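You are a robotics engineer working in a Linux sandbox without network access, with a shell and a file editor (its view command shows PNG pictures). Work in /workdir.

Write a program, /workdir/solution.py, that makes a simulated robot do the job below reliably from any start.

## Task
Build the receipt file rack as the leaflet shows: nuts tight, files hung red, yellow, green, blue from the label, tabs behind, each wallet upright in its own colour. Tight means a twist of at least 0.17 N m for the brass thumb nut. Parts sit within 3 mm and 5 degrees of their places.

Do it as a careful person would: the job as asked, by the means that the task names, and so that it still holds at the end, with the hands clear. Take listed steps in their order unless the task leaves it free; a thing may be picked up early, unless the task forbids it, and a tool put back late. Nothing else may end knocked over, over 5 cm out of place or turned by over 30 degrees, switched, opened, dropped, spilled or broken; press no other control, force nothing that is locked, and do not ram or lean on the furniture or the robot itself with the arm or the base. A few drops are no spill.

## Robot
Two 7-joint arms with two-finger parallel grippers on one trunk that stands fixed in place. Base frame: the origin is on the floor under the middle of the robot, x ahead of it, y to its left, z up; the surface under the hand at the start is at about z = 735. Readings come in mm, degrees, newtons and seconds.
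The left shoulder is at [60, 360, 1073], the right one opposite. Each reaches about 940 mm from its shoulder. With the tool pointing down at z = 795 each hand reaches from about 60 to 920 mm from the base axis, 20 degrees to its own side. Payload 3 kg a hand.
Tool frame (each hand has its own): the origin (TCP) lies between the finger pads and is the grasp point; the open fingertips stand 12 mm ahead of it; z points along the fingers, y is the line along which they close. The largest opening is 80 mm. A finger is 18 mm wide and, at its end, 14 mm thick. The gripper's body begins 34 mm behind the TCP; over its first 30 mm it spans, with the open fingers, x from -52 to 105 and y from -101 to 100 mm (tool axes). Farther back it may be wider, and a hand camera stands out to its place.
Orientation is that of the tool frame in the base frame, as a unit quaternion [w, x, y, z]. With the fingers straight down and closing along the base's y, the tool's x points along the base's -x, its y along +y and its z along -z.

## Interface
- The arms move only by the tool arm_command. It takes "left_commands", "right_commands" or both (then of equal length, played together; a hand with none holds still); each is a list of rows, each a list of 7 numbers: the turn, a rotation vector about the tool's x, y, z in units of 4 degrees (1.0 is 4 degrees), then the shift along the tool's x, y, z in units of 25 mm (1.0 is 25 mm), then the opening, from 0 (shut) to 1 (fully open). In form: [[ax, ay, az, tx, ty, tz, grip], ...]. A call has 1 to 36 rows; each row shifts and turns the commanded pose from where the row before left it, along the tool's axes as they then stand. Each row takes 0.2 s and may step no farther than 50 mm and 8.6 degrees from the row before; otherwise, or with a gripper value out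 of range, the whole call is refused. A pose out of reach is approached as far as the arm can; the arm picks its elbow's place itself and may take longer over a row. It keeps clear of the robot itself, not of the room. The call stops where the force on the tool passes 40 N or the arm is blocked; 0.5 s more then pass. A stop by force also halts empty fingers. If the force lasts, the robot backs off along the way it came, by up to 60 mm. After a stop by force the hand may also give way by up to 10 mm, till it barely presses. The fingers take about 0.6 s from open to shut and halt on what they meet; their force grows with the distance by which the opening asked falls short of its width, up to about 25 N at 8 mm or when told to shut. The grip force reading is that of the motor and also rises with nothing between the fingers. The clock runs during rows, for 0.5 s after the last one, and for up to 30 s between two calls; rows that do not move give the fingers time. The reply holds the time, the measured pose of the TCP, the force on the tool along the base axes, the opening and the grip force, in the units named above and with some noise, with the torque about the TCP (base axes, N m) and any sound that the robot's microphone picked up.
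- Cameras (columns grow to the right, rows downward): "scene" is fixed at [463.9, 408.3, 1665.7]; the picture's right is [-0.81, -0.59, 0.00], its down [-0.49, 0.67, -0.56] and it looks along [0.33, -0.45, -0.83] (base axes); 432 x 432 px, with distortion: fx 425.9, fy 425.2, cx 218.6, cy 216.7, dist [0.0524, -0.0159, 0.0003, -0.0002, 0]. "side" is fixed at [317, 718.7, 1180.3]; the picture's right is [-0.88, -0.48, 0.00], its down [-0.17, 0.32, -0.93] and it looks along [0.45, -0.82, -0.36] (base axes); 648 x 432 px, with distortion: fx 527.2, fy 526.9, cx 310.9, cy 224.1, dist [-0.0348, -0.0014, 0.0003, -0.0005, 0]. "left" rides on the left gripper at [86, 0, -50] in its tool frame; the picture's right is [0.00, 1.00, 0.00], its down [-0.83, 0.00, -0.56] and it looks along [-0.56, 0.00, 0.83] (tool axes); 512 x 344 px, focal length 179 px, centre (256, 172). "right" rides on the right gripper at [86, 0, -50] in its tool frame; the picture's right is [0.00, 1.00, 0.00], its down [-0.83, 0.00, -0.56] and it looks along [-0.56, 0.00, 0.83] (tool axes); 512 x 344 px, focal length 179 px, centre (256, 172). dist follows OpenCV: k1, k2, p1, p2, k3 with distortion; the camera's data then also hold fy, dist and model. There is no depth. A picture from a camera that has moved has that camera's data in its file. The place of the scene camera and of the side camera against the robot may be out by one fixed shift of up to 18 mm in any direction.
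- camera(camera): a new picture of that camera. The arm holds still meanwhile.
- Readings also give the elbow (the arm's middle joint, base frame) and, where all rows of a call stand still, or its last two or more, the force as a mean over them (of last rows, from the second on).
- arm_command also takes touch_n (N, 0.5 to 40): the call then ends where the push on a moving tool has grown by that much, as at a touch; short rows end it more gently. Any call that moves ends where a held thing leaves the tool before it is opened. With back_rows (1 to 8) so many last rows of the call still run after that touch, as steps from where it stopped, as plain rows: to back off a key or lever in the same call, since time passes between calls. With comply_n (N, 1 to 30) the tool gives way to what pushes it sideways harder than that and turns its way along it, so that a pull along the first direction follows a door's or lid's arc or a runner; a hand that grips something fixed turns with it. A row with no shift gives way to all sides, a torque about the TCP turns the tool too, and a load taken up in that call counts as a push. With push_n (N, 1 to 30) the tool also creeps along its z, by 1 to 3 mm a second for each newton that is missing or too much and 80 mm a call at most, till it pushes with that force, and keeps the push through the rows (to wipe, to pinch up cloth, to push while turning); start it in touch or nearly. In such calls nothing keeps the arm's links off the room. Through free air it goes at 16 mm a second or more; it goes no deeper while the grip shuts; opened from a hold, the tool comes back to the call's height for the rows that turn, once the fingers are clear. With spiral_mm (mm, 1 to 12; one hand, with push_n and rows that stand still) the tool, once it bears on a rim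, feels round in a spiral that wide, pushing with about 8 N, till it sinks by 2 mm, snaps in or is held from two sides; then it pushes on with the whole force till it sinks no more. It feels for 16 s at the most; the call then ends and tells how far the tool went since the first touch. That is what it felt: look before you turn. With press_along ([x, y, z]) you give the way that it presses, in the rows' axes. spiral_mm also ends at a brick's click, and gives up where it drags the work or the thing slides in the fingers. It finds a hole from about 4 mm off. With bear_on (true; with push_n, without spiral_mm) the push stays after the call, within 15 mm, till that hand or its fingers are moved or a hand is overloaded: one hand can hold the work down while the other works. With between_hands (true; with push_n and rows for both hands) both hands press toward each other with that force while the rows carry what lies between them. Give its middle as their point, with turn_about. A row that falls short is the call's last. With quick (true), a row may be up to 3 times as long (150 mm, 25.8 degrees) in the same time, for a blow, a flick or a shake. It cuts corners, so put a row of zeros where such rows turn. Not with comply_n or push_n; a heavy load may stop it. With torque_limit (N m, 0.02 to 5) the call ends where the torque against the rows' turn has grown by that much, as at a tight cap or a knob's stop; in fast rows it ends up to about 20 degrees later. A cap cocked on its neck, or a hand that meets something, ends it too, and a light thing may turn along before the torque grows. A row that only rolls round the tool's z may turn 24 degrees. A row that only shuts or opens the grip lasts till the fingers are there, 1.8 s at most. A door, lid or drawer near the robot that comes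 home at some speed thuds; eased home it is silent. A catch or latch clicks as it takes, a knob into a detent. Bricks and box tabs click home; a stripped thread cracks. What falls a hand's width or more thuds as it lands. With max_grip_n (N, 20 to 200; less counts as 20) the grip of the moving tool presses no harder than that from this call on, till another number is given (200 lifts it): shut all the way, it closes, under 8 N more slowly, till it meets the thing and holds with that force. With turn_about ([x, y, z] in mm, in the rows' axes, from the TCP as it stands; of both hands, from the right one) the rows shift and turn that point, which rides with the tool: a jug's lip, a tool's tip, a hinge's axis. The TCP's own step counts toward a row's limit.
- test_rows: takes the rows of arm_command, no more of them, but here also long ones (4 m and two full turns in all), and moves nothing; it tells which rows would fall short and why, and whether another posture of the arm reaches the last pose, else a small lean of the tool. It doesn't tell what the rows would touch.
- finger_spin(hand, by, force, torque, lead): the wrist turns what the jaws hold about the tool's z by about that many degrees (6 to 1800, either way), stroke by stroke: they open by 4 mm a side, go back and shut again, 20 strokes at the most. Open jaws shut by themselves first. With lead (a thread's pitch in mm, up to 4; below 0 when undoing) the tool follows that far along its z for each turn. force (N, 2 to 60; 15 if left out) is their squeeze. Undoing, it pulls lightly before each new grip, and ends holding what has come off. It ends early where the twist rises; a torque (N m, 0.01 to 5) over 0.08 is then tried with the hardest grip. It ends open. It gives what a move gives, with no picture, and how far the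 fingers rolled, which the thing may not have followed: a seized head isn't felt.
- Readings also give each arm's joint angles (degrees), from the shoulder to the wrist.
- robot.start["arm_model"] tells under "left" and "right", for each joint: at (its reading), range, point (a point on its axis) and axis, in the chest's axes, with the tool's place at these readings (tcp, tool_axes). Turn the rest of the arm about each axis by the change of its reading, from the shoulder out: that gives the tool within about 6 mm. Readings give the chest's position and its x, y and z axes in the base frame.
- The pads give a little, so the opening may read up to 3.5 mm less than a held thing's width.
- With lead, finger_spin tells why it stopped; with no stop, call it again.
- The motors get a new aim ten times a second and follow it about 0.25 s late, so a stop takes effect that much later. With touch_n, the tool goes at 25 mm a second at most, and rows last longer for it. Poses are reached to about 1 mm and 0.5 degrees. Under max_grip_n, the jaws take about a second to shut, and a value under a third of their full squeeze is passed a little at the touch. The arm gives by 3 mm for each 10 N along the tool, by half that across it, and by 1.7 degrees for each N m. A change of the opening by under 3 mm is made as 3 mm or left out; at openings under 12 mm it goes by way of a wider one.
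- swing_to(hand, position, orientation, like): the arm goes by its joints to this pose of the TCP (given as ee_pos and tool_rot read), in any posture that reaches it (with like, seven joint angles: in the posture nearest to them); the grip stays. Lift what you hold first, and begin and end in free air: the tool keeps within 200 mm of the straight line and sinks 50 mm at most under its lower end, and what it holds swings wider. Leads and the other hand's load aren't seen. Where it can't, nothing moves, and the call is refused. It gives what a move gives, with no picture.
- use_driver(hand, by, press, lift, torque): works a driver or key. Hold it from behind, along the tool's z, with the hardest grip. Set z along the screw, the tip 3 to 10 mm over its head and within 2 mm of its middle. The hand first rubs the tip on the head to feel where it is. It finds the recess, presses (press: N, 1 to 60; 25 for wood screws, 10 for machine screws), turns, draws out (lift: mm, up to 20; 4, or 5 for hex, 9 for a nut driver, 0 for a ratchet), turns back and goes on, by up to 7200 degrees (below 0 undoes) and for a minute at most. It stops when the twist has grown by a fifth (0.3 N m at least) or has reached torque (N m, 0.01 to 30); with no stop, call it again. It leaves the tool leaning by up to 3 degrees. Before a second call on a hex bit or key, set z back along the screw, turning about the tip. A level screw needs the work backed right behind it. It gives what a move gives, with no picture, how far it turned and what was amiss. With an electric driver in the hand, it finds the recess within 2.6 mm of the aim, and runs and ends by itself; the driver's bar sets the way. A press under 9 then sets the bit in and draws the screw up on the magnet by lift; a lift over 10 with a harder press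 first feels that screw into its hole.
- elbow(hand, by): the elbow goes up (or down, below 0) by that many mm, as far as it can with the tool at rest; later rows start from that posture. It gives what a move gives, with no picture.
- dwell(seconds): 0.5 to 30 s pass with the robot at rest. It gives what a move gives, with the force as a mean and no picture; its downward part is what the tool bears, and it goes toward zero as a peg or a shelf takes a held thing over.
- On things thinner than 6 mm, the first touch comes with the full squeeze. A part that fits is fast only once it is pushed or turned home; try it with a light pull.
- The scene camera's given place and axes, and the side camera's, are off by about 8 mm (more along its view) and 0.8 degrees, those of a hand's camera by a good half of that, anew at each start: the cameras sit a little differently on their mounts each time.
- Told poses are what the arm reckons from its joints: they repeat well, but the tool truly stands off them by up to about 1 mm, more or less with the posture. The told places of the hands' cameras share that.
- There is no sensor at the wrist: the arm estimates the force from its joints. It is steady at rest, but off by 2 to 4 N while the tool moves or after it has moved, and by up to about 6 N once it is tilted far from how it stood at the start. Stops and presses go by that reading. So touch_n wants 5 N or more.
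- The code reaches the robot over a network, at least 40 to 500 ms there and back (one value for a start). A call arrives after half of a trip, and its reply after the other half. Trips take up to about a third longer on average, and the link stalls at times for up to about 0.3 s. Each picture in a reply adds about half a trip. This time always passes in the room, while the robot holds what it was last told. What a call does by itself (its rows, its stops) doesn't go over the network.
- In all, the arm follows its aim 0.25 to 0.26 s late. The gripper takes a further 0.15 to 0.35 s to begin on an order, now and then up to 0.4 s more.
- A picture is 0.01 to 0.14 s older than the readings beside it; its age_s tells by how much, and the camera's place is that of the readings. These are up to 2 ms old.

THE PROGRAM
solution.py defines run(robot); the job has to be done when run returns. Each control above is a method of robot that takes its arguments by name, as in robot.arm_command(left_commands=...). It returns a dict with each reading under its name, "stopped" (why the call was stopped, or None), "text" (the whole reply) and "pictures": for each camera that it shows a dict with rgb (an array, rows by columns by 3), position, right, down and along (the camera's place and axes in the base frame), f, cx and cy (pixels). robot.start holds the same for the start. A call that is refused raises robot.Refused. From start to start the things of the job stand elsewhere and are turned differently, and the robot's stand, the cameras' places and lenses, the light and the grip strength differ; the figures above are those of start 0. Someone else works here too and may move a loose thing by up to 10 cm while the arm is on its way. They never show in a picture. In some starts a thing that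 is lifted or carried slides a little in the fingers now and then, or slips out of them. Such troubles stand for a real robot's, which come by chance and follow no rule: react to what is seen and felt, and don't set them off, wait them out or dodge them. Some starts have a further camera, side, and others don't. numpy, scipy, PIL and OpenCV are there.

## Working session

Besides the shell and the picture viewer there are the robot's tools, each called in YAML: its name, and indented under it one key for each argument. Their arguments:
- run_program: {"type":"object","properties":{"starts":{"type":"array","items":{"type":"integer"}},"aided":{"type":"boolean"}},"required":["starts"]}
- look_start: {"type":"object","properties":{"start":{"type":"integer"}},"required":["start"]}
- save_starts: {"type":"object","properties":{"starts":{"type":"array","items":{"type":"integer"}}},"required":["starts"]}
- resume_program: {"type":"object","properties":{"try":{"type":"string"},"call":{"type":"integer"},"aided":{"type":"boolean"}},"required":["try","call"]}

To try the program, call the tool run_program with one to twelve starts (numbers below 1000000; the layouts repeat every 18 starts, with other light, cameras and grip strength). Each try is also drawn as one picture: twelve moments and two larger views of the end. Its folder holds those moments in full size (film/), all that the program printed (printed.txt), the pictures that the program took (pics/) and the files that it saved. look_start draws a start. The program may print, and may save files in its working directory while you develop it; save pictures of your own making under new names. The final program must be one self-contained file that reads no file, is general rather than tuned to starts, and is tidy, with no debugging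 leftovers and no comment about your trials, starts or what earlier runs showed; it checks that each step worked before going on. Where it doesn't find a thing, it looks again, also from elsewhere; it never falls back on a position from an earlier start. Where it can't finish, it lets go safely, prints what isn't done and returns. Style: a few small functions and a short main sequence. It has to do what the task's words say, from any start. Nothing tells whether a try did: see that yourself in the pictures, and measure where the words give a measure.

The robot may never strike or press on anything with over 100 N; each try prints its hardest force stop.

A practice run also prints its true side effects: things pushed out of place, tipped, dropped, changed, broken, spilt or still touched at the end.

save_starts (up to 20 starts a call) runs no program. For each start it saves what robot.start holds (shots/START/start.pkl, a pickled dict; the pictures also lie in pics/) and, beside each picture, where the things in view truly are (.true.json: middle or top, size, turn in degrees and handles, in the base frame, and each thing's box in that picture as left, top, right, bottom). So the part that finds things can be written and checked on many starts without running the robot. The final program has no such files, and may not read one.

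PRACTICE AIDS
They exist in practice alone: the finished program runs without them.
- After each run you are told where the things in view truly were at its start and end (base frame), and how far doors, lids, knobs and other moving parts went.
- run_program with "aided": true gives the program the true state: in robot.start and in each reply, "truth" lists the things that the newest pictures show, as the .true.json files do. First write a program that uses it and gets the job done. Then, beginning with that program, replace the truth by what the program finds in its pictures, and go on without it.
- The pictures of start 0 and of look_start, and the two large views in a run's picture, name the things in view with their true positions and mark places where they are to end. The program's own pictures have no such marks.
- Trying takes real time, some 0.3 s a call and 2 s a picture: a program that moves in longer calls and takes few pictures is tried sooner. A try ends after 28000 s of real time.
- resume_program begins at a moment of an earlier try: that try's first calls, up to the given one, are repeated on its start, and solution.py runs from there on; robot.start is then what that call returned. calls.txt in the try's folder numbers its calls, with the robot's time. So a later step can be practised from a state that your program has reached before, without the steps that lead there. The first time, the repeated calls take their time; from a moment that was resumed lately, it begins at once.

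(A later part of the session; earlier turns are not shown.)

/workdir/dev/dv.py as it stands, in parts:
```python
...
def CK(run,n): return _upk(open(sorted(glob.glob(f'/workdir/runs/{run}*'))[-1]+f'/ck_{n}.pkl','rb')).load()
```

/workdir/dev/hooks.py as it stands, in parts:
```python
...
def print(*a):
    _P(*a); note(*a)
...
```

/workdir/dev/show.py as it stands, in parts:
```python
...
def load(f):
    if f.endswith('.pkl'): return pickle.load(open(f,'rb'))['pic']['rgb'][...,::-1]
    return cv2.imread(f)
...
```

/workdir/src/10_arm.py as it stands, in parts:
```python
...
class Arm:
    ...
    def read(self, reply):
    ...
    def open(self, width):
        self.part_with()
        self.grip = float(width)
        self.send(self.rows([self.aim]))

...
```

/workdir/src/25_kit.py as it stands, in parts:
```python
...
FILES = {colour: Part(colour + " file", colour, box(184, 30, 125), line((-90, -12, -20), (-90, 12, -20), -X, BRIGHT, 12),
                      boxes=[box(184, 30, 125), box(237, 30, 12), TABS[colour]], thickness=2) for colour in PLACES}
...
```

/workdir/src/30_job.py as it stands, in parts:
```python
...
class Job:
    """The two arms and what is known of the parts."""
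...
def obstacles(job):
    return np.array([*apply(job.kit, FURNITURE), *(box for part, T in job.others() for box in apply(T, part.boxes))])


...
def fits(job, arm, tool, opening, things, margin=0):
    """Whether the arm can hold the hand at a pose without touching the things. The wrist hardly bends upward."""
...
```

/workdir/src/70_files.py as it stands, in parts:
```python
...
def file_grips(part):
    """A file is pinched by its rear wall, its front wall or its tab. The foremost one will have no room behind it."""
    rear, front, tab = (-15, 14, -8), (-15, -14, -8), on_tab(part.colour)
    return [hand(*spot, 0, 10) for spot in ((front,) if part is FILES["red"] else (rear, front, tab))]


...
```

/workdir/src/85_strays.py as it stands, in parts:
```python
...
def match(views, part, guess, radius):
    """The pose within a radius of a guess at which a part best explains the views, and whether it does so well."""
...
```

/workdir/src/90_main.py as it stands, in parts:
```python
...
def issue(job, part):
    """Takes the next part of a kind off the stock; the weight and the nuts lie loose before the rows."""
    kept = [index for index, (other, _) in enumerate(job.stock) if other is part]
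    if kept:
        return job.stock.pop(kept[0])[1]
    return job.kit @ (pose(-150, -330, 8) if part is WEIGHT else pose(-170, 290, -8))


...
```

```bash
cd /workdir && cat src/50_posts.py src/55_rails.py src/60_nuts.py
```

```text
# ---------------------------------------------------------------- posts

POST_GRIP = hand(0, 0, -18, 0, 28)


def take_post(job, arm):
    """Takes the standing post, whose lowest part may be hidden, and lifts it clear."""
    T, arm.grip = job.loose, 40.
    job.use(arm).move(raised(arm.aim, 950), raised(moved(T @ POST_GRIP, (-35, 0, 0)), 950))
    arm.move(moved(T @ POST_GRIP, (-35, 0, 10)))
    view = arm.look()
    edges = POST.edges(T, view)[:-8]
    x, share = fit([view], lambda x, _: placed(edges, T @ pose(x[0], x[1], 0, 0, x[2], x[3])),
                   (1.5, 4, .4, .4), (6, 4, 3, 2))
    note("post", view.call, x, share)  #dev
    if share < .45:
        raise Trouble("no post stands where one was expected")
    arm.move(T @ pose(x[0], x[1]) @ POST_GRIP, within=1.2)
    arm.shut(POST.thickness, POST_GRIP)
    arm.glide(moved(arm.aim, (0, 0, 18)), step=5)
    arm.glide(raised(arm.aim, MAT + 206))


def sight_post(arm):
    """Measures how the held post hangs: first how far its top has slid down, and then where its foot is."""
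    if arm.width < arm.holding - 3:
        arm.load = inv(POST_GRIP) @ pose(z=-38)
        raise Trouble("the post hangs by its stud")
    view, T = arm.look(), arm.tool @ inv(POST_GRIP) @ pose(z=-14)
    edges = POST.edges(T, view)
    for marks, ranges in ((POST_HEAD, [FIX, (2, .5), (21, .5), FIX, FIX, FIX]), (edges, [*4 * [FIX], (14, .5), (14, .3)])):
        T = T @ poses(grid(*ranges))
        T = T[np.argmax(support(view, marks, T))]
    x, share = fit([view], lambda x, _: placed(edges, T @ pose(*x)), (.3, 1, 2, .3, 2, 1), (3, 2, 2))
    arm.load = inv(arm.tool) @ T @ pose(*x)
    note("sight", "post", view.call, six(POST_GRIP @ arm.load), share)  #dev
    if share < .55:
        raise Trouble("the post cannot be made out in the fingers")
    view.blocks.append((POST.shape, arm.tool @ arm.load))
    return view


def plant_post(job, arm, socket):
    def above(height):
        return holding_at(arm, job.base @ pose(*socket + (0, 0, 152 + height)))

    for _ in range(3):
        arm.move(job.base @ pose(min(socket[0], 30), .8 * socket[1], 202) @ POST_GRIP, step=30)
        find_base(job, sight_post(arm), 2)
        arm.move(above(8), above(3), within=1)
        if arm.feel(above(-14), 5, 2):
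            arm.press(arm.aim, 10, spiral_mm=3)
        arm.press(arm.aim, 15)
        rest = arm.tool[2, 3] - above(-16)[2, 3]
        note("post rest", rest)  #dev
        if abs(rest) < 7:
            arm.open(34)
            job.loose = job.base @ pose(*socket + (0, 0, POST_TOP))
            return arm.glide(moved(arm.aim, (-10, 0, 55)))
        arm.move(above(25))
    raise Trouble("a post does not go into its socket")


def set_post(job, socket):
    """The far left socket is out of the right arm's reach, so its post goes by way of the near one."""
    if socket is FAR_LEFT and job.loose[1, 3] < job.base[1, 3] + 40:
        take_post(job, job.right)
        plant_post(job, job.right, NEAR_LEFT)
    arm = job.left if socket[1] > 0 and job.loose[1, 3] >= job.base[1, 3] + 40 else job.right
    take_post(job, arm)
    plant_post(job, arm, socket)
    return pose(*socket + (0, 0, POST_TOP))


# ---------------------------------------------------------------- rails

RAIL_GRIP = hand(0, 0, 0)


def take_rail(job, arm):
    """Takes the rail off its rests, after sliding it away from the base if need be."""
    T, clear = pose(*at(job.loose), yaw_of(job.kit) - 90 * arm.side), job.base[0, 3] - 144
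    for _ in range(3):
        arm.grip = 26.
        arm.move(raised(arm.aim, 980), raised(T @ RAIL_GRIP, 980))
        T = seek(arm, RAIL, T, [(30, 3), (21, 3), FIX, (12, 3), FIX], T @ hand(0, 0, 110))
        if T[0, 3] < clear + 6:
            grasp(job, arm, T, RAIL_GRIP)
            arm.glide(moved(arm.aim, (0, 0, 12)), step=6)
            return arm.glide(moved(arm.aim, (0, 0, 190)), step=30)
        arm.move(hand(*at(T) + (-50, 0, 210), -90 * arm.side), hand(*at(T) + (-40, 0, 210), 0, 25),
                 hand(*at(T) + (-40, 0, 60), 0, 25))
        drag(arm, at(T), X * (clear - T[0, 3]), 6)
        T = job.loose = shifted_to(T, clear, T[1, 3])
    raise Trouble("a rail cannot be got at")


def set_rail(job, arm):
    seat = pose(0, 106 * arm.side, RAIL_TOP)

    def above(height):
        return holding_at(arm, job.base @ moved(seat, (0, 0, height)))

    take_rail(job, job.use(arm))
    arm.move(above(50), above(19))
    for _ in range(3):
        find_base(job, sight(job, arm), 2)
        arm.move(above(16), within=1)
        if arm.feel(above(1), 5, 2):
            arm.press(arm.aim, 10, spiral_mm=2)
        arm.press(arm.aim, 10)
        rest = arm.tool[2, 3] - max(above(0)[2, 3], job.base[2, 3] + RAIL_TOP)
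        note("rail rest", rest)  #dev
        if rest < 2:
            arm.open(30)
            arm.glide(moved(arm.aim, (0, 0, 40)))
            return seat
        arm.move(above(19))
    raise Trouble("a rail does not go over its studs")


# ---------------------------------------------------------------- nuts

THREAD = 6.2                    # length of the thread that a nut runs down, at 1 mm a turn
TIGHT = .17                     # twist of a tight nut, in N m
LEAN = 25.                      # pitch of the hand with which the far nuts are within reach
HANDOVER = pose(-190, 0, -8)    # a place between the rests that both arms reach

# A loose post leans in its socket, mostly across the rail, so its stud may stand at any of these spots.
SPOTS = sorted(grid((4, 2), (7, 1.15), FIX)[::2], key=lambda spot: np.hypot(2 * spot[0], spot[1]))


def nut_grip(yaw=0., pitch=LEAN):
    return hand(0, 0, 2.5, yaw, pitch)


def free_turns(job, arm, T):
    """The turns of an upright nut in which the usual grip has room."""
    turns, things = [pose(*at(T), yaw) for yaw in range(-50, 51, 10)], obstacles(job)
    return [T for T in turns if fits(job, arm, moved(T @ nut_grip(), (0, 0, 2)), 29, things)]


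def take_nut(job, arm, ranges):
    """Takes a nut from the mat, with the fingers turned so that they miss its neighbours, and lifts it."""
    def crowding(T):
        tips = apply(T, np.vstack([grid((10, 2), (7, 2), FIX) + y * Y for y in (-23, 23)]))
        return arm.view.pick(brass, tips).mean() + abs(yaw_of(T)) / 2000

    arm.grip, T = 29., job.loose
    job.use(arm).move(raised(arm.aim, 960), hand(590, T[1, 3], 960))
    T = seek(arm, NUT, pose(*at(T)), ranges, hand(590, T[1, 3], 930))
    T = seek(arm, NUT, T, [(10, 2), (10, 2), FIX, FIX, FIX], moved(T @ nut_grip(), (-25, 0, 55)))
    job.loose, brass, turns = T, arm.view.likeness("brass"), free_turns(job, arm, T)
    if not turns:
        raise Trouble("the nut lies where the fingers have no room")
    grasp(job, arm, min(turns, key=crowding), nut_grip())
    arm.glide(moved(arm.aim, (0, 0, 20)), hand(job.kit[0, 3] - 190, T[1, 3], MAT + 45, 0, LEAN), step=25)


def fetch_nut(job, arm, socket):
    """The nuts lie on the left; for the right arm, the left one puts one down between the rests.

    A nut is carried round the open files, not over them.
    """
    place, carrier = job.kit @ HANDOVER, job.left
    if arm is job.left or distance(job.loose, place) > 30:
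        take_nut(job, carrier, [(40, 4), (130, 4), FIX, FIX, FIX])
    if carrier.holding and arm is job.right:
        carrier.glide(holding_at(carrier, moved(place, (0, 0, 28))), holding_at(carrier, moved(place, (0, 0, 10))), step=25)
        carrier.feel(holding_at(carrier, moved(place, (0, 0, -3))))
        carrier.open(36)
    if arm is job.right:
        take_nut(job, arm, [(20, 4), (20, 4), FIX, FIX, FIX])
    before = shifted_to(arm.aim, arm.aim[0, 3], apply(job.base, socket)[1])
    arm.glide(before, raised(before, 960), step=30)


def wrench(job, arm, socket, height, share, pitch):
    """The hand on a nut at that height, at a share from 1 to -1 of the widest stroke that it reaches."""
    point = apply(job.base, socket + (0, 0, height))
    heading = np.degrees(np.arctan2(*(point - arm.shoulder)[1::-1]))
    swing = reachable(arm, range(60 if pitch else 90, 19, -2), lambda swing: pose(*point) @ nut_grip(heading + swing, pitch))
    return pose(*point) @ nut_grip(heading + share * swing, pitch)


def stroke(arm, end, back):
    """Grips, turns to the end pose, lets go and turns back; all about the upright through the nut."""
    rows, turn = [], 8.5 if end[2, 2] > -.99 else 20
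    for grip, target in ((0., arm.aim), (0., end), (0., end), (32., end), (32., back)):
        arm.grip = grip
        rows += arm.rows([target], turn=turn)
    arm.part_with()
    if arm.send(rows):
        raise Trouble("the hand met something while it turned a nut")


def nut_height(job, arm, socket, height):
    """Measures how high a nut stands on its stud."""
    view = arm.look()
    T, full = search(view, NUT, pose(*apply(job.base, socket + (0, 0, height)), yaw_of(arm.tool)),
                     [FIX, (2, 1), (6, 1), FIX, FIX])
    edges = NUT.edges(T, view)
    x, share = fit([view], lambda x, _: placed(edges, T @ pose(*x)), (.08, 1, 1), (3, 2, 1.5))
    note("nut", view.call, at(inv(job.base) @ T @ pose(*x)) - socket, full, share)  #dev
    if full < .6 or share < .4:
        raise Trouble("the nut is not on its stud")
    return at(inv(job.base) @ T @ pose(*x))[2]


def twist(arm):
    """Turns the nut on a little, and measures the twist that is still on the resting fingers till they open."""
    arm.shut(NUT.thickness, nut_grip())
    arm.holding = False
    arm.glide(about(at(arm.aim), -12 * Z) @ arm.aim)
    gripping = arm.torque[2]
    arm.open(32)
    note("twist", gripping - arm.torque[2])  #dev
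    return gripping - arm.torque[2]


def catches(arm):
    """Gives a nut that touches its stud a small turn, and tells whether the rail then follows a light pull."""
    arm.press(about(at(arm.aim), -20 * Z) @ arm.aim, 6)
    before, start = arm.look(), at(arm.tool)
    arm.glide(moved(arm.aim, (0, 0, 8)), step=2)
    after, points = arm.look(), (start - 25 * Z + grid((6, 1), (6, 1), (5, 1)))[None]
    was = sample(before.rgb, before.project(points))
    stayed, followed = (np.abs(sample(after.rgb, after.project(points + shift)) - was).mean()
                        for shift in (0, at(arm.tool) - start))
    note("catch", before.call, after.call, at(arm.tool) - start, stayed, followed)  #dev
    return followed < stayed


def start_nut(job, arm, socket):
    """Feels for the stud with the held nut till the thread catches, and draws the post upright with it."""
    def hold(spot, height, share):
        return moved(wrench(job, arm, socket + spot, NUT_TOP + THREAD + height, share, LEAN), (0, 0, slid))

    slid = 0
    arm.move(hold(0, 35, 0), hold(0, 14, 0))
    sight(job, arm)
    slid = at(inv(arm.load) @ inv(nut_grip()))[2]
    for spot in SPOTS:
        arm.move(hold(spot, 5, .8), within=1)
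        touched = arm.feel(hold(spot, -3, .8), 5, 2)
        note("nut on", spot, at(inv(job.base) @ arm.tool @ arm.load) - socket, slid)  #dev
        if touched and catches(arm):
            arm.press(hold(0, 0, -1), 6)
            return arm.open(32)
        arm.glide(raised(arm.aim, hold(0, 5, 0)[2, 3]))
    raise Trouble("a nut does not catch on its stud")


def tighten(job, arm, socket):
    """Runs a nut down its stud and turns on, with the full grip, till it holds the twist.

    Much of the twist goes out of the fingers as they come to rest. So a nut is also tight when
    they have slid round it, against a lesser reading, in three rounds.
    """
    def hold(share, pitch=LEAN if socket[0] > 0 else 0):
        return wrench(job, arm, socket, height, share, pitch)

    height, resisted = NUT_TOP + THREAD, 0
    for _ in range(12):
        arm.move(hold(0, LEAN))
        height = max(NUT_TOP, nut_height(job, arm, socket, height))
        arm.move(hold(1), within=1.5)
        gain = (yaw_of(hold(1)) - yaw_of(hold(-1))) / 360
        strokes = int((height - NUT_TOP + .5) / gain) + 1
        for _ in range(min(strokes, 8)):
            height = max(NUT_TOP, height - gain)
            stroke(arm, hold(-1), hold(1))
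        if strokes <= 8:
            held = max(twist(arm) for _ in range(5))
            resisted += held > .07
            if held > TIGHT + .04 or resisted == 3:
                return arm.move(moved(arm.aim, (0, 0, 30)), hand(*at(arm.aim) + (-60, 0, 60), 0, 15))
    raise Trouble("a nut does not become tight")


def set_nut(job, socket):
    arm, seat = job.left if socket[1] > 0 else job.right, pose(*socket + (0, 0, NUT_TOP))
    if distance(job.loose, job.base @ seat) > 12:
        check_base(job, job.left)
        fetch_nut(job, arm, socket)
        start_nut(job, arm, socket)
    else:
        arm.grip = 32.
        job.use(arm).move(raised(arm.aim, 980), wrench(job, arm, socket, NUT_TOP + 50, 0, LEAN))
    tighten(job, arm, socket)
    return seat
```

```bash
cd /workdir && cat dev/hooks.py dev/cfg.py dev/dv.py dev/env.py dev/fake.py dev/build.sh dev/sum.sh; ls runs | tail -30
```

```text
# ---- dev hooks
import traceback, time as _time
RESUME=None; AT=None; FIRST=None; LAST=None; VERBOSE=False; STOPLEN=60
def experiment(job): pass
def before(job,i,step): pass
CALLS=[0]; _LOG=open('log.txt','w'); _P=print; _ELB=open('elbow.txt','w')
def note(*a):
    _P(f'[{CALLS[0]}]',*[np.round(x,2) if isinstance(x,(float,np.floating,np.ndarray)) else x for x in a],file=_LOG,flush=True)
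def print(*a):
    _P(*a); note(*a)
class Counted:
    def __init__(s,r): s._r=r; s.start=r.start; s.Refused=r.Refused; s.last=r.start; s.truth={}
    def __getattr__(s,n):
        f=getattr(s._r,n)
        def g(**k):
            CALLS[0]+=1
            s.last=f(**k); return s.last
        return g
_send=Arm.send; DROP=[None,'']
def _logged(self,rows,**o):
    aim=self.aim
    if DROP[0] is not None and self.holding and not o and (DROP[1] in self.job.part.name):
        k=int(DROP[0]); DROP[0]-=len(rows)
        if k<len(rows) and k<34:
            DROP[0]=None; note('INJECT',self.job.part.name,k,len(rows))
            cut=[list(r) for r in rows[:k+3]]; cut+=[[0]*7 for _ in range(k+3-len(cut))]
            for r in cut[k:k+2]: r[6]=min(1,(self.holding+10)/80)
            self.robot.arm_command(**{self.name+'_commands':cut}); rows=[[0]*7]+rows[k+3:]
            try: _send(self,rows[:1])
            except Trouble: self.aim=self.tool; raise
        else: DROP[0]=max(0,DROP[0])
    try: return _send(self,rows,**o)
    finally:
        r=self.robot.last
        print_=_P; print_(CALLS[0],self.name[0],six(self.tool@DOWN).round(0),'elbow',np.round(r[self.name+'_elbow']),'j',np.round(r[self.name+'_joint angles']),file=_ELB,flush=True)
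        if VERBOSE or o or r['stopped']:
            note(' ',self.name[0],len(rows),' '.join(f'{k}={v}' for k,v in o.items() if k!='press_along'),'at',at(self.tool),'err',at(self.tool)-at(aim),turn_of(self.tool@inv(aim)).round(1),'f',self.force,'t',self.torque,'w',self.width,(r['stopped'] or '').replace('the force on the tool changed by as much as was asked','TOUCH').replace('stopped in ','')[:STOPLEN])
        extra=[l for l in r['text'].split('\n') if l.strip() and not l.startswith(('time_s','left_','right_','chest','left joints','right joints','stops so far','hardest press')) and l[:40] not in (r['stopped'] or '')]
        if extra: note('   TEXT',' | '.join(extra)[:400])
Arm.send=_logged
_look=Arm.look
def _kept(self,*a,**k):
    v=_look(self,*a,**k); v.call=CALLS[0]
    d=dict(v.__dict__); d['rgb']=d['rgb'].astype(np.float16)
    pickle.dump(dict(view=d,truth=self.robot.last.get('truth')),open(f'v{CALLS[0]}.pkl','wb'))
    return v
Arm.look=_kept
def report(job):
    note('  where',' <- '.join(f'{f.name}:{f.lineno}' for f in traceback.extract_tb(sys.exc_info()[2])[::-1][:7]))
    try:
        for a in (job.left,job.right): note('REPORT',a.name,six(a.tool@DOWN).round(0),a.holding)
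        r=job.robot.camera(camera='scene'); cv2.imwrite(f'scene{CALLS[0]}.png',r['pictures']['scene']['rgb'][...,::-1])
        pickle.dump(r.get('truth'),open(f'truth{CALLS[0]}.pkl','wb'))
        if job.part is not None: note('TRUTH',[(t['centre'],t['yaw'],t['tilt']) for t in r.get('truth') or [] if all(w in t['name'] for w in job.part.name.split())])
    except Exception as e: note('report failed',repr(e))
def save(job,name):
    job.right.send(job.right.rows([job.right.aim]))
    st=dict(calls=CALLS[0],job={k:v for k,v in job.__dict__.items() if k not in('robot','left','right')},
            arms={h:{k:v for k,v in getattr(job,h).__dict__.items() if k not in('robot','job','view')} for h in('left','right')})
    _pk(open(f'ck_{name}.pkl','wb')).dump(st); note('== checkpoint',name,'call',CALLS[0],'t',job.robot.last['time_s'])
def run(robot):
    robot=Counted(robot)
    if RESUME:
        st=_upk(open('/workdir/runs/'+RESUME+'.pkl','rb')).load(); CALLS[0]=st['calls']
        job=Job.__new__(Job); job.__dict__.update(st['job']); job.robot=robot
        for h in('left','right'):
            a=Arm.__new__(Arm); a.__dict__.update(st['arms'][h]); a.robot=robot; a.job=job; a.joints=robot.start[h+'_joint angles']; setattr(job,h,a)
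        if AT:
            CALLS[0]=AT
            for a in (job.left,job.right): a.read(robot.start); a.aim=a.tool; a.grip=a.width; a.holding=False
    else: job=Job(robot)
    try:
        S=steps(job)
        if FIRST!='-':
            for i in range(FIRST or 0,len(S) if LAST is None else LAST+1):
                before(job,i,S[i])
                if i>18 and not any(p is FILES[S[i][1].colour] for p,_ in job.fitted): continue
                if not attempt(job,*S[i]):
                    print('NOT DONE',S[i][0])
                    if i<15: break
                    withdraw(job); job.stock.append((job.part,job.loose))
                save(job,str(i))
            if LAST is None: withdraw(job)
        experiment(job)
    except Exception as e:
        note(' <- '.join(f'{f.name}:{f.lineno}' for f in traceback.extract_tb(e.__traceback__)[::-1][:6])); print('FAILED',repr(e)); report(job)
    save(job,'end')
LAST=None
# dev helpers (appended after the src files)
import pickle, os, sys, glob
np.set_printoptions(precision=2,suppress=True,linewidth=200)
def load_view(f,mount=np.zeros(6)):
    d=pickle.load(open(f,'rb'))
    if 'view' in d:
        v=View.__new__(View); v.__dict__.update(d['view']); v.rgb=v.rgb.astype(np.float32); v.blocks=[]; return v
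    T=np.eye(4); T[:3,:3]=d['R']; T[:3,3]=d['p']
    return View(d['pic'],mount,np.ones(3),T,80.)
def draw(v,E=None,s=3,box=None,gain=1.3,E2=None):
    im=cv2.resize(np.clip(v.rgb[...,::-1]*gain,0,255).astype(np.uint8),None,fx=s,fy=s,interpolation=cv2.INTER_CUBIC)
    for F,col in ((E,(0,255,255)),(E2,(255,0,255))):
        if F is None: continue
        u=v.project(F[:,:3]); ok=v.shows(F[:,:3])
        for p,o in zip(u,ok):
            if np.abs(p).max()<2000: cv2.circle(im,tuple(int(round(c*16)) for c in (p+.5)*s-.5),16,col if o else (0,0,255),-1,cv2.LINE_AA,4)
    if box is not None:
        u=v.project(E[:,:3])
        lo=(np.clip(u.min(0)-box,0,None).astype(int)*s).astype(int); hi=((u.max(0)+box).astype(int)*s).astype(int)
        im=im[lo[1]:hi[1],lo[0]:hi[0]]
    return np.ascontiguousarray(im[::-1,::-1])
def sheet(ims,out='/workdir/v/a.png',cols=2,scale=1):
    ims=[cv2.resize(i,None,fx=scale,fy=scale,interpolation=cv2.INTER_AREA if scale<1 else cv2.INTER_CUBIC) for i in ims if i.size]
    h=max(i.shape[0] for i in ims); w=max(i.shape[1] for i in ims)
    W=np.zeros((h*((len(ims)+cols-1)//cols),w*min(cols,len(ims)),3),np.uint8)
    for i,im in enumerate(ims): W[h*(i//cols):h*(i//cols)+im.shape[0],w*(i%cols):w*(i%cols)+im.shape[1]]=im
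    cv2.imwrite(out,W)
def six(T):
    a=Rotation.from_matrix(T[:3,:3]).as_euler('ZYX',degrees=True)
    return np.r_[at(T),a[0],-a[1],a[2]]
def note(*a): print(*[np.round(x,2) if isinstance(x,(float,np.floating,np.ndarray)) else x for x in a])
def V(run,n): return load_view(sorted(glob.glob(f'/workdir/runs/{run}*'))[-1]+f'/v{n}.pkl')
class _pk(pickle.Pickler):
    def persistent_id(s,o): return o.name if isinstance(o,Part) else None
class _upk(pickle.Unpickler):
    def persistent_load(s,n):
        L=[p for g in list(globals().values()) for p in (g.values() if isinstance(g,dict) else g if isinstance(g,list) else [g]) if isinstance(p,Part)]
        return [p for p in L if p.name==n][0]
def CK(run,n): return _upk(open(sorted(glob.glob(f'/workdir/runs/{run}*'))[-1]+f'/ck_{n}.pkl','rb')).load()
import glob as _g
for _f in sorted(_g.glob('/workdir/src/*.py'))+['/workdir/dev/dv.py']:
    exec(compile(open(_f).read(),_f,'exec'))
exec(open('/workdir/dev/env.py').read())
import time,warnings; warnings.simplefilter('ignore')
class FR:
    Refused=RuntimeError; last={'time_s':0}
    start=pickle.load(open('/workdir/shots/0/start.pkl','rb'))
def _send(self,rows,**o):
    self.tool=self.aim; return False
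Arm.send=_send; Arm.follows=lambda s,*t:True; Arm.swing=lambda s,T:setattr(s,"aim",T); Job.elbow_room=lambda j,a:999
def _shut(self,t,g): self.holding,self.load,self.width=t,inv(g),t
Arm.shut=_shut
ROW=('green','red','blue','yellow')
def fake(yb=14,nposts=0,rails=0,part=POST):
    job=Job(FR()); job.kit=pose(800,yb,766); job.base=pose(772,yb,766)
    if part in FLATS or part is NUT: nposts,rails=4,2
    if part is RAIL: nposts=4
    job.stock=[*((POST, job.kit @ pose(x, -182, 130)) for x in (-80, -25, 30, 85)[nposts+(part is POST):]),*((RAIL, job.kit @ pose(x, 0, -8, 90)) for x in (-190, -143)[rails+(part is RAIL):])]
    job.stock+=[(FILES[c],job.kit@pose(-5,207+66*i,103)) for i,c in enumerate(ROW)]
    job.stock+=[(WALLETS[c],job.kit@pose(10,-245-52*i,114)) for i,c in enumerate(ROW)]
    job.fitted=[(WEIGHT,pose(30,0,14,90))]*(part is not WEIGHT)+[(POST,pose(*s+(0,0,136))) for s in (FAR_LEFT,NEAR_LEFT,NEAR_RIGHT,FAR_RIGHT)[:nposts]]+[(RAIL,pose(0,y,142)) for y in (-106,106)[:rails]]
    job.part=part; job.origin=job.kit
    if part in FLATS:
        for p in FLATS:
            job.origin=issue(job,p)
            if p is part: break
            job.fitted.append((p,hung(PLACES[p.colour]) if p in FILES.values() else pose(PLACES[p.colour],0,WALLET_TOP,90)))
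    for a in (job.left,job.right): a.aim=a.tool=hand(480,a.side*350,1040)
    return job
def mid(job,x,y,level,*turn): return resting(job.part,pose(x,job.kit[1,3]+y,level),*turn)
def go(job,T,n=7):
    if not isinstance(T,np.ndarray): T=mid(job,*T)
    job.loose=T; t0=time.time(); print('--',job.part.name,(six(T@job.part.middle)-np.r_[0,job.kit[1,3],0,0,0,0]).round(),len(job.fitted),'yb',job.kit[1,3])
    for _ in range(n):
        for a in (job.left,job.right): a.aim=a.tool=hand(480,a.side*350,1040)
        job.loose=min(variants(job.part,job.loose,TURNS[job.part]),key=lambda T:angle(T,job.origin))
        if ready(job): print('   ready',round(time.time()-t0,1)); return
        try:
            if job.part is POST and on_bench(job): erect_post(job,job.right); print('   erect'); job.loose=moved(job.loose,(0,0,8))
            elif transfer(job):
                job.loose=moved(job.loose,(0,0,8))
                if job.part is NUT:
                    t=tilt_of(job.loose); job.loose=resting(NUT,job.kit@HANDOVER@pose(z=-14),0,0 if t<60 else 90 if t<150 else 180)
            else:
                slide(job); m=middle_of(job)
                if m[0]<660 and tilt_of(job.loose)>60 and job.part is not NUT: job.loose=moved(job.loose,(0,0,744-apply(job.loose,job.part.bulk)[...,2].min()))
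        except Trouble as e: print('   X',e,round(time.time()-t0,1)); return
    print('   X loops')
def note(*a):
    if a[0]=='transfer': print('   T',a[1],a[2].round(),a[3].round(),a[4].round(),round(a[5]))
    if a[0]=='slide': print('   S',a[1],a[2].round(),a[3].round())
#!/bin/bash
cd /workdir
if [ "$1" = final ]; then cat src/*.py | grep -v '#dev$' | python3 -c "import sys; print(sys.stdin.read().rstrip())" > solution.py
else cat src/*.py dev/dv.py dev/hooks.py dev/cfg.py > solution.py; fi
python3 -m py_compile solution.py && wc -l solution.py
#!/bin/bash
# summary of all runs of a batch: dev/sum.sh 036
cd /workdir
for d in runs/$1*; do echo "### $d  $(grep -c checkpoint $d/log.txt) ck; $(grep checkpoint $d/log.txt | tail -1 | sed 's/.*call/call/')"; grep "${4:-LOST\|FAILED\|^\[[0-9]*\] \(the\|checking\|drawing\|finding\|withdrawing\) .*: \|passed its limit\|blocked\|leant\|hunted\|transfer [lr]}" $d/log.txt | sed 's/  */ /g' | cut -c1-${2:-150} | head -${3:-12}; done
062_start106
062_start107
062_start108
062_start109
062_start110
062_start111
063_start103
064_start103
065_start100
065_start101
065_start103
065_start104
065_start106
065_start108
065_start110
065_start111
066_start103
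067_start102
068_start112
068_start113
068_start114
068_start115
068_start116
068_start117
068_start118
068_start119
068_start120
068_start121
068_start122
068_start123
```

```bash
cd /workdir && cat /tmp/h.py; for s in 112 113 115 121; do echo "#### $s"; awk '/checkpoint 14/{f=1} f' runs/068_start$s/log.txt | grep -v "^\[[0-9]*\]   [lr] \|base \|elbow\|swing\|TEXT\|locate" | sed 's/  */ /g' | cut -c1-150 | head -50; done
```

```text
exec(open('/workdir/dev/env.py').read())
import re
def rows(run):
    L=open(f'runs/{run}/log.txt').read().split('\n'); part=None; base=None
    for l in L:
        m=re.search(r'locate (\w+) file',l)
        if m: part=FILES[m[1]]
        m=re.search(r'\] base \d+ \[(.*?)\]',l)
        if m: base=pose(*map(float,m[1].split()))
        m=re.search(r'\] file (\d+) \[(.*?)\] (\S+) (\S+)',l)
        if m: yield part,base,int(m[1]),np.array(m[2].split(),float),float(m[4])
for run in ('068_start113','068_start115','068_start112','068_start117','068_start119'):
    for part,base,n,p,sh in rows(run):
        v=load_view(f'runs/{run}/v{n}.pkl'); out=[]
        for s in (-1,0,1):
            T=base@pose(p[0],p[1],FILE_TOP,p[3])@pose(z=3*abs(s),pitch=1.6*s)
            best=None
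            for dx in (-2,0,2):
                U=moved(T,(dx,0,0)); edges=part.edges(U,v)
                e,share=fit([v],lambda x,_:placed(edges,U@pose(*x)),(2,2,.05,2,.05,.3),(3,2,1.5))
                if best is None or share>best[0]: best=(share,at(inv(base)@U@pose(*e))[:2])
            out.append(f'{best[0]:.2f} {best[1].round(1)}')
        print(run[-3:],n,part.name[:3],p[[0,1,4]],sh,'|',' | '.join(out))
#### 112
[717] == checkpoint 14 call 717 t 1486.4
[735] sight blue file 735 [-0.01 0.68 0.54 -0. -0.04 -0.27] 0.98
[741] hang [-44.73 1.15 148.5 -90.21 -0.14 -0.08]
[746] file 746 [-44.97 2.04 149. -90.48 0.14 0.36] 0.94 0.7
[754] hang [-44.33 -0.71 148.72 -89.81 0.15 0.08]
[759] file 759 [-43.48 -1.39 149. -90. 0.16 0.25] 0.95 0.69
[765] file 765 [ 52.91 -1.44 149. -89.99 -0.04 0.04] 0.95 0.65
[766] == checkpoint 15 call 766 t 1576.8
[782] sight green file 782 [-0.07 1.04 0.05 0.01 -0.31 0.2 ] 1.02
[787] hang [-44.36 -0.99 148.44 -89.86 -0.09 0.05]
[792] file 792 [-44.26 -1.03 149. -89.75 -0.09 0.16] 0.94 0.62
[798] file 798 [ 18.64 -0.55 149.01 -89.85 0.04 0.22] 0.94 0.68
[799] == checkpoint 16 call 799 t 1634.8
[815] sight yellow file 815 [ 1.91 -0.74 -2.48 0.22 -0.02 0.09] 0.9
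[821] hang [-45.11 0.02 147.07 -89.98 0.04 -0.02]
[826] file 826 [-43.45 1.16 149. -90.51 0.09 0.23] 0.95 0.73
[832] file 832 [-16.65 0.74 149.02 -90.72 0.2 0.27] 0.95 0.71
[833] == checkpoint 17 call 833 t 1692.6
[850] sight red file 850 [-0.44 0.95 -1.15 0.11 -0.4 0.06] 0.81
[856] hang [-51.29 -0.89 146.27 -90.17 -0.26 0.03]
[861] file 861 [-51.72 -0.57 149.01 -90.38 -0.15 0.21] 0.94 0.59
[862] == checkpoint 18 call 862 t 1742.5
[878] sight green wallet 878 [ 0.53 0.19 0.03 -0. 0.18 0.16] 0.84
[885] wallet [-0.39 0.08 13.69 -0.16 0. 0.05]
[891] filed 891 1.0
[892] == checkpoint 19 call 892 t 1795.3
[907] sight red wallet 907 [ 0.55 0.23 0.61 -0.02 0.51 -0.09] 0.98
[914] wallet [ 0.39 -0.19 13.08 -0.09 -0.18 0.11]
[920] filed 920 1.0
[921] == checkpoint 20 call 921 t 1842.0
[938] sight blue wallet 938 [ 0.56 -0.26 0.38 -0.01 0.21 0.14] 1.0
[945] wallet [-0.25 -0.38 35.53 0.06 0.1 0.21]
[951] filed 951 1.0
[952] == checkpoint 21 call 952 t 1895.6
[966] sight yellow wallet 966 [-0.26 0.39 2.39 -0.01 2.62 -0.16] 0.7
[972] wallet [ 0. 0.36 12.75 0.12 0.23 0.14]
[978] filed 978 1.0
[979] == checkpoint 22 call 979 t 1941.1
[984] == checkpoint end call 984 t 1951.7
#### 113
[674] == checkpoint 14 call 674 t 1256.9
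[692] sight blue file 692 [ 0.19 -1.14 -2.46 0.21 0.45 1.68] 1.06
[697] hang [-44.54 -0.01 150.95 -89.9 0.35 -0.04]
[702] file 702 [-41.29 0.67 149. -89.26 -0.5 0.18] 0.96 0.37
[708] file 708 [ 53.19 4.98 149.01 -89.26 0.47 0.69] 0.96 0.44
[709] == checkpoint 15 call 709 t 1315.0
[725] sight green file 725 [ 0.03 -1.31 -3.98 0.08 0.05 -0.09] 1.0
[730] hang [-44.22 0.07 147.97 -90.34 0.77 -0.16]
[735] file 735 [-40.69 3.45 149. -90.02 0.82 0.28] 0.94 0.46
[743] hang [-44.83 -0.16 146.42 -90.02 -0.18 -0.03]
[748] file 748 [-43.67 -2.17 149. -89.69 -0.23 0.38] 0.96 0.67
[756] hang [-45.04 0.04 149.12 -90.33 -0.02 0.16]
[761] file 761 [-43.72 0.44 149.01 -90.21 -0.09 0.33] 0.95 0.68
[767] file 767 [ 17.65 1.04 149.02 -90.19 0.07 0.29] 0.95 0.73
[768] == checkpoint 16 call 768 t 1405.7
[784] sight yellow file 784 [-1.46 -1.18 -2.3 0.11 0.58 -1.18] 0.69
[789] hang [-44.7 0.68 150.13 -90.26 0.23 0.12]
[794] file 794 [-42.28 1.52 149.01 -90.47 0.24 0.4 ] 0.95 0.75
[800] file 800 [-16.2 0.79 149.01 -90.43 0.37 0.39] 0.96 0.66
[801] == checkpoint 17 call 801 t 1453.0
[817] sight red file 817 [-2.97 0.91 -0.91 0.07 -0.83 -1.68] 0.8
[822] hang [-50.48 0.76 150.78 -90.02 -0.45 0.03]
[827] file 827 [-49.5 0.16 149.01 -90.36 0.22 0.44] 0.95 0.64
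[828] == checkpoint 18 call 828 t 1492.0
[844] sight green wallet 844 [ 2.34 -0.3 -0.37 0.01 -0.39 0.07] 0.84
[851] wallet [-0.28 0.17 14.29 0.19 0.28 -0.01]
[857] filed 857 0.93
[858] == checkpoint 19 call 858 t 1536.3
[872] sight red wallet 872 [-0.03 -0.63 -1.03 0.02 0.69 0.36] 0.84
[878] wallet [-0.37 -0.23 12.06 -0.23 -0.1 -0.02]
[884] filed 884 1.0
[885] == checkpoint 20 call 885 t 1573.2
[902] sight blue wallet 902 [ 0.15 -0.44 0.76 0.01 0.44 0.33] 0.92
[909] wallet [-0.46 -0.48 37.15 -0.03 0.01 -0.45]
[915] filed 915 1.0
[916] == checkpoint 21 call 916 t 1619.8
[931] sight yellow wallet 931 [-0.39 -0.62 0.07 0.01 -0.08 0.26] 0.89
[939] wallet [-0.5 -0. 13.82 0.14 0.08 0.02]
[945] filed 945 1.0
[946] == checkpoint 22 call 946 t 1660.5
[951] == checkpoint end call 951 t 1668.9
#### 115
[651] == checkpoint 14 call 651 t 1203.6
[669] sight blue file 669 [ 4.51 0.41 -0.15 0.1 -0.08 0.09] 1.0
[674] hang [-45.4 -0.26 152.54 -90.22 0.23 0.02]
[679] file 679 [-45.18 2.37 148.99 -90.35 0.19 0.1 ] 0.93 0.58
[686] hang [-45.97 -0.41 149.21 -89.92 0.14 -0.1 ]
[691] file 691 [-45.71 -0.28 148.99 -89.67 0.13 0.1 ] 0.91 0.61
[697] file 697 [ 50.46 -1.46 149. -89.88 0.12 -0.09] 0.93 0.58
[698] == checkpoint 15 call 698 t 1281.2
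[714] sight green file 714 [-0.02 0.58 -0.26 0.16 -0.23 0.36] 0.95
[719] hang [-45.29 -0.61 149.26 -90.17 -0.01 -0.11]
[724] file 724 [-45.58 -2.15 148.99 -90.17 0.12 -0.05] 0.9 0.58
[731] hang [-45.57 -0.48 148.76 -90.36 0.06 0.02]
[736] file 736 [-45.23 -0.33 149. -89.98 -0.07 0.08] 0.93 0.56
[742] file 742 [ 17.31 -1.7 149. -90.33 0.19 -0.13] 0.92 0.66
[743] == checkpoint 16 call 743 t 1349.0
[759] sight yellow file 759 [ 0.58 0.06 -1.27 -0.12 -0.24 0.07] 0.83
[764] hang [-45.47 -0.47 148.48 -89.99 -0.02 -0.09]
[769] file 769 [-45.33 -0.74 148.99 -89.68 0.07 -0.11] 0.92 0.68
[775] file 775 [-17.22 -0.57 148.99 -89.99 0.17 -0.06] 0.93 0.72
[776] == checkpoint 17 call 776 t 1396.8
[792] sight red file 792 [ -4.88 1.48 -12.62 0.71 -2.91 -0.69] 0.54
[797] the red file: a file does not go in between the rails
[797] where hang_file:1294 <- set_file:1339 <- attempt:1790
[797] REPORT left [707. 25. 981. -91. 13. 1.] 1.6
[797] REPORT right [ 480. -350. 1040. 0. -0. 0.] False
[798] TRUTH []
[799] test 3 every row is in reach
[818] match red file [812, 815, 818] [615.12 277.69 803.68 -70.17 0.06 0.91] 0.97 0.97 0.83
[818] flips [-969.45 -388.71 -13.97 -982.27]
[818] hunted red file [ 616.07 277.96 741.19 -70.17 0.06 -179.09] 179.09
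[820] the red file: the red file lies where the hands cannot get at it
[820] where slide:1703 <- recover:1744 <- attempt:1789
[820] REPORT left [ 480. 350. 1039. 0. 0. 0.] False
[820] REPORT right [ 480. -350. 1040. 0. -0. 0.] False
[821] TRUTH []
[832] match red file [826, 829, 832] [ 614.95 277.82 805.13 -70.11 -0.08 -179.03] 0.97 0.95 0.79
[832] flips [ -944.11 -23.9 -410.95 -1188.16]
[832] hunted red file [613.99 277.37 867.62 -70.11 -0.08 0.97] 0.97
[849] sight red file 849 [-0.09 1.27 1.21 0.11 0.06 -0.25] 0.71
[852] the red file: a file does not go in between the rails
[852] where hang_file:1294 <- set_file:1339 <- attempt:1790
[852] REPORT left [ 705. 29. 1052. -90. 10. -0.] 1.6
[852] REPORT right [ 480. -350. 1040. 0. -0. 0.] False
[853] TRUTH []
[854] test 3 every row is in reach
[872] match red file [866, 869, 872] [612.76 283.51 805.62 -70.18 0.07 0.64] 0.94 0.91 0.86
[872] flips [-1041.5 -218.27 -156.9 -932.91]
[872] hunted red file [612.08 283.35 868.12 -70.18 0.07 0.64] 0.65
[888] sight red file 888 [-0.3 0.93 1.23 0.23 -0.77 -1.31] 0.65
[891] the red file: a file does not go in between the rails
#### 121
[741] == checkpoint 14 call 741 t 1426.2
[759] sight blue file 759 [-0.06 -1.18 -3.42 -0.11 -0.14 -2.95] 1.0
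[765] hang [-46.04 0.63 145.01 -90.19 -0.25 -0.32]
[770] file 770 [-43.82 0.72 148.99 -89.85 0.23 0.24] 0.94 0.68
[776] file 776 [ 51.43 1.23 149. -89.73 0.17 0.19] 0.95 0.71
[777] == checkpoint 15 call 777 t 1486.1
[794] sight green file 794 [-0.06 -1.61 -4.28 -0.05 -0.22 -2.86] 1.0
[799] hang [-44.48 -0.01 144.56 -90.14 -0.25 0.02]
[804] file 804 [-42.12 0.91 149. -90.19 0.08 0.2 ] 0.94 0.68
[810] file 810 [ 17.88 0.71 149. -90.26 0.14 0.18] 0.94 0.62
[811] == checkpoint 16 call 811 t 1539.7
[827] sight yellow file 827 [-0.33 -0.01 -0.12 0.16 -0.14 0.44] 0.82
[832] hang [-44.37 0.19 147.9 -90.16 -0.15 -0.07]
[837] file 837 [-43.88 0.51 149.01 -90.33 0.07 0.15] 0.95 0.72
[843] file 843 [-15.73 -0. 149.01 -89.98 -0.04 0.17] 0.94 0.75
[844] == checkpoint 17 call 844 t 1592.5
[860] sight red file 860 [-0.08 2.5 -2.05 -0.29 0.01 -0.77] 0.77
[865] hang [-49.99 0.03 146.76 -89.82 -0.18 -0.21]
[870] file 870 [-51.8 0.29 149. -89.55 0.04 0.13] 0.94 0.58
[871] == checkpoint 18 call 871 t 1634.6
[887] sight green wallet 887 [ 0.22 -1.23 0.22 -0.42 0.08 0.18] 0.74
[894] wallet [-0.07 0.63 13.99 0.12 0.21 0.03]
[900] filed 900 1.0
[901] == checkpoint 19 call 901 t 1680.6
[915] sight red wallet 915 [ 0.07 -1.06 0.4 -0.3 0.25 0.28] 0.71
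[922] wallet [-0.03 0.1 13.01 0.1 -0.03 -0.07]
[928] filed 928 1.0
[929] == checkpoint 20 call 929 t 1721.8
[946] sight blue wallet 946 [-0.05 -0.82 -0.79 0.13 -0.22 0.28] 0.8
[953] wallet [ 0.27 0.78 35.88 0.37 0.52 -0.03]
[959] filed 959 1.0
[960] == checkpoint 21 call 960 t 1770.5
[975] sight yellow wallet 975 [ 0.25 -0.45 -0.13 0.09 -0.11 0.31] 0.78
[983] wallet [-0.02 -0.62 13.65 -0.05 0.19 -0.13]
[989] filed 989 1.0
[990] == checkpoint 22 call 990 t 1815.6
[995] == checkpoint end call 995 t 1825.0
```

View /workdir/start0/pics/000_scene.png

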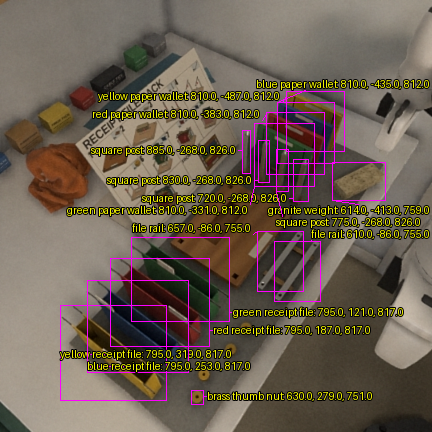

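```bash
cd /workdir && cat > /tmp/g.py <<'E'
exec(open('/workdir/dev/env.py').read())
class FR:
    Refused=RuntimeError; last={'time_s':0}
    start=pickle.load(open('/workdir/shots/0/start.pkl','rb'))
for run in ['068_start%d'%n for n in range(112,124)]:
    try: st=CK(run,13)
    except Exception as e: continue
    job=Job(FR()); job.__dict__.update(st['job']); out=[]
    for p in FILES.values():
        job.part=p; T=issue(job,p); things=obstacles(job)
        out.append(p.name[:3]+str([next((m for m in (3,2,1,0,-1,-2,-3,-4,-5,-6) if fits(job,job.left,T@g,13,things,m)),None) for g in file_grips(p)]))
    print(run[-3:],*out)
E
python3 /tmp/g.py
```

```text
112 blu[-1, -1, 3] gre[-1, None, 3] yel[3, 0, 3] red[3]
113 blu[-1, -1, 3] gre[-1, None, 3] yel[3, 0, 3] red[3]
114 blu[-1, -1, 3] gre[-1, None, 3] yel[3, 0, 3] red[3]
115 blu[-1, -1, 3] gre[-1, None, 3] yel[3, -1, 3] red[3]
116 blu[-1, -1, 3] gre[-1, None, 3] yel[3, 1, 3] red[3]
117 blu[-1, -1, 3] gre[-1, None, 3] yel[3, 0, 3] red[3]
118 blu[-1, -1, 3] gre[-1, None, 3] yel[3, -1, 3] red[3]
119 blu[-1, -1, 3] gre[-1, None, 3] yel[3, -1, 3] red[3]
120 blu[-1, -1, 3] gre[-1, None, 3] yel[3, 0, 3] red[3]
121 blu[-1, -1, 3] gre[-1, None, 3] yel[3, 0, 3] red[3]
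122 blu[-1, -1, 3] gre[-1, None, 3] yel[3, -1, 3] red[3]
123 blu[-1, -1, 3] gre[-1, None, 3] yel[3, 0, 3] red[3]
```

```bash
cd /workdir && grep -H "sight [a-z]* \(file\|wallet\)" runs/0[5-6]*/log.txt | sed 's/  */ /g;s/\[ /[/g' | python3 -c "
import sys,re
import numpy as np
for l in sys.stdin:
    m=re.match(r'runs/(\S+)/log.txt:\[(\d+)\] sight (\w+ \w+) \d+ \[(.*?)\] (\S+)',l)
    v=np.array(m[4].split(),float)
    if v[2]<-4.5 or abs(v[4])>4 or float(m[5])<.6: print(m[1],m[2],m[3],v.round(1).tolist(),m[5])
"; awk '/checkpoint 20/{f=1} f' runs/068_start114/log.txt | sed 's/  */ /g' | cut -c1-190 | head -30
```

```text
054_start98 1706 green file [0.2, -0.9, -0.9, -0.1, 0.4, -0.5] 0.42
062_start105 978 green file [0.4, -0.8, 2.9, 0.3, 0.5, 1.6] 0.54
062_start107 869 red wallet [5.0, -0.7, -19.9, 0.0, -3.1, 0.0] 0.86
068_start114 834 green file [2.0, 0.5, -13.1, -0.0, -0.0, 0.1] 0.9
068_start114 1059 blue wallet [-2.1, 0.3, -22.3, -0.0, -1.6, 0.6] 0.8
068_start115 792 red file [-4.9, 1.5, -12.6, 0.7, -2.9, -0.7] 0.54
068_start115 1089 green wallet [-1.7, 0.0, -20.5, -0.0, -0.6, -0.1] 0.78
068_start118 913 red wallet [4.4, -0.3, -26.8, 0.0, -7.0, -0.0] 0.89
[1041] == checkpoint 20 call 1041 t 2031.8
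[1043] swing right [ 0.49 0.15 -0.27] 0.2 [0.9, -20.2, 0.5, 144.9, 0.3, 55.4, 1.3]
[1047] locate blue wallet 1047 [ 811.56 -333.45 880. 0.06] 0.99 0.77
[1051] r 8 touch_n=5 at [ 746.69 -333.85 867.63] err [ 0.15 -0.38 -0.32] [-0.1 -0.2 -0.1] f [-2.6 1.6 0. ] t [-0.23 -0.36 0.28] w 27.8 
[1059] sight blue wallet 1059 [ -2.08 0.3 -22.31 -0. -1.55 0.56] 0.8
[1062] r 7 touch_n=5 at [ 825.69 -48.75 1055.03] err [ 0.17 -0.28 0.22] [ 0.2 -0.2 0.1] f [ 0.3 2. -1.5] t [-0.36 0.05 0.26] w 10.4 
[1063] r 7 touch_n=5 at [ 825.09 -48.75 1039.13] err [-0.49 -0.26 18.06] [ 0. -0.2 0. ] f [ 1.4 1.9 -0.5] t [-0.29 0.25 0.28] w 10.4 row 6 (right hand): TOUCH; the commanded pose now lies on
[1064] r 4 touch_n=5 at [ 825.39 -48.35 1038.93] err [-0.12 0.16 17.88] [ 0.2 -0.1 0.1] f [ 0.5 3.9 -1.1] t [-0.42 0.27 0.18] w 10.4 row 2 (right hand): TOUCH; the commanded pose now lies on
[1064] the blue wallet: a wallet does not go into its file
[1064] where file_wallet:1376 <- set_wallet:1399 <- attempt:1790
[1064] REPORT left [ 481. 350. 1040. -0. 0. -0.] False
[1064] REPORT right [ 825. -48. 1039. 90. 37. -1.] 10.8
[1065] TRUTH []
[1067] r 99 touch_n=5.0 at [ 825.39 -48.25 1038.83] err [ 0.01 0.09 294.78] [ 0. -0. -0.] f [ 0.4 3.3 -0.3] t [-0.41 0.16 0.19] w 10.4 row 3 (right hand): TOUCH; the commanded pose now lies 
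[1072] swing right [0.09 0.15 0.23] 0.36 [0.2, -20.3, 1.2, 144.9, 0.2, 55.4, 1.3]
[1083] match blue wallet [1076, 1080, 1083] [ 846.23 7.35 917.38 -76.19 85.08 -119.77] 0.6 0.22 0.29
[1086] filed 1086 1.0
[1087] == checkpoint 21 call 1087 t 2103.4
[1091] locate yellow wallet 1091 [ 811.86 -385.27 880. 0.09] 0.92 0.83
[1094] r 8 touch_n=5 at [ 746.69 -385.45 867.03] err [-0.16 -0.08 -0.91] [0.2 0.1 0.1] f [-1.5 1.2 1. ] t [-0.22 -0.22 0.18] w 28.4 
[1102] sight yellow wallet 1102 [ 0.46 0.6 1.24 -0.01 0.6 0. ] 0.86
[1104] r 7 touch_n=5 at [ 757.49 -50.15 1033.13] err [ 0.15 -0.09 -0.33] [-0.3 0.2 -0.2] f [ 1. 1.2 -2.1] t [-0.18 0.23 0.17] w 10.8 
[1105] r 7 touch_n=5 at [757.79 -49.95 998.13] err [ 0.44 0.07 -1.3 ] [-0.2 0.2 -0.1] f [ 0.9 3.1 -1.5] t [-0.55 0.11 0.41] w 10.8 
[1106] r 7 touch_n=5 at [757.49 -50.15 965.03] err [ 0.14 -0.13 -0.45] [-0.2 0.1 -0.2] f [-0.7 2.9 -1.8] t [-0.34 -0.11 0.23] w 10.8 
[1107] r 7 touch_n=5 at [757.59 -50.35 930.83] err [ 0.24 -0.23 -0.64] [-0.2 0.1 -0.3] f [-0.4 3.1 -0.1] t [-0.43 0.03 0.15] w 10.8 
[1109] wallet [-0.23 0.32 14.48 0.4 0.16 -0.46]
[1115] filed 1115 1.0
[1116] == checkpoint 22 call 1116 t 2147.4
[1120] swing right [-0.01 -0.15 0.13] 0.26 [0.4, -20.5, 0.9, 145.1, 0.4, 55.1, 0.9]
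[1121] == checkpoint end call 1121 t 2155.9
```

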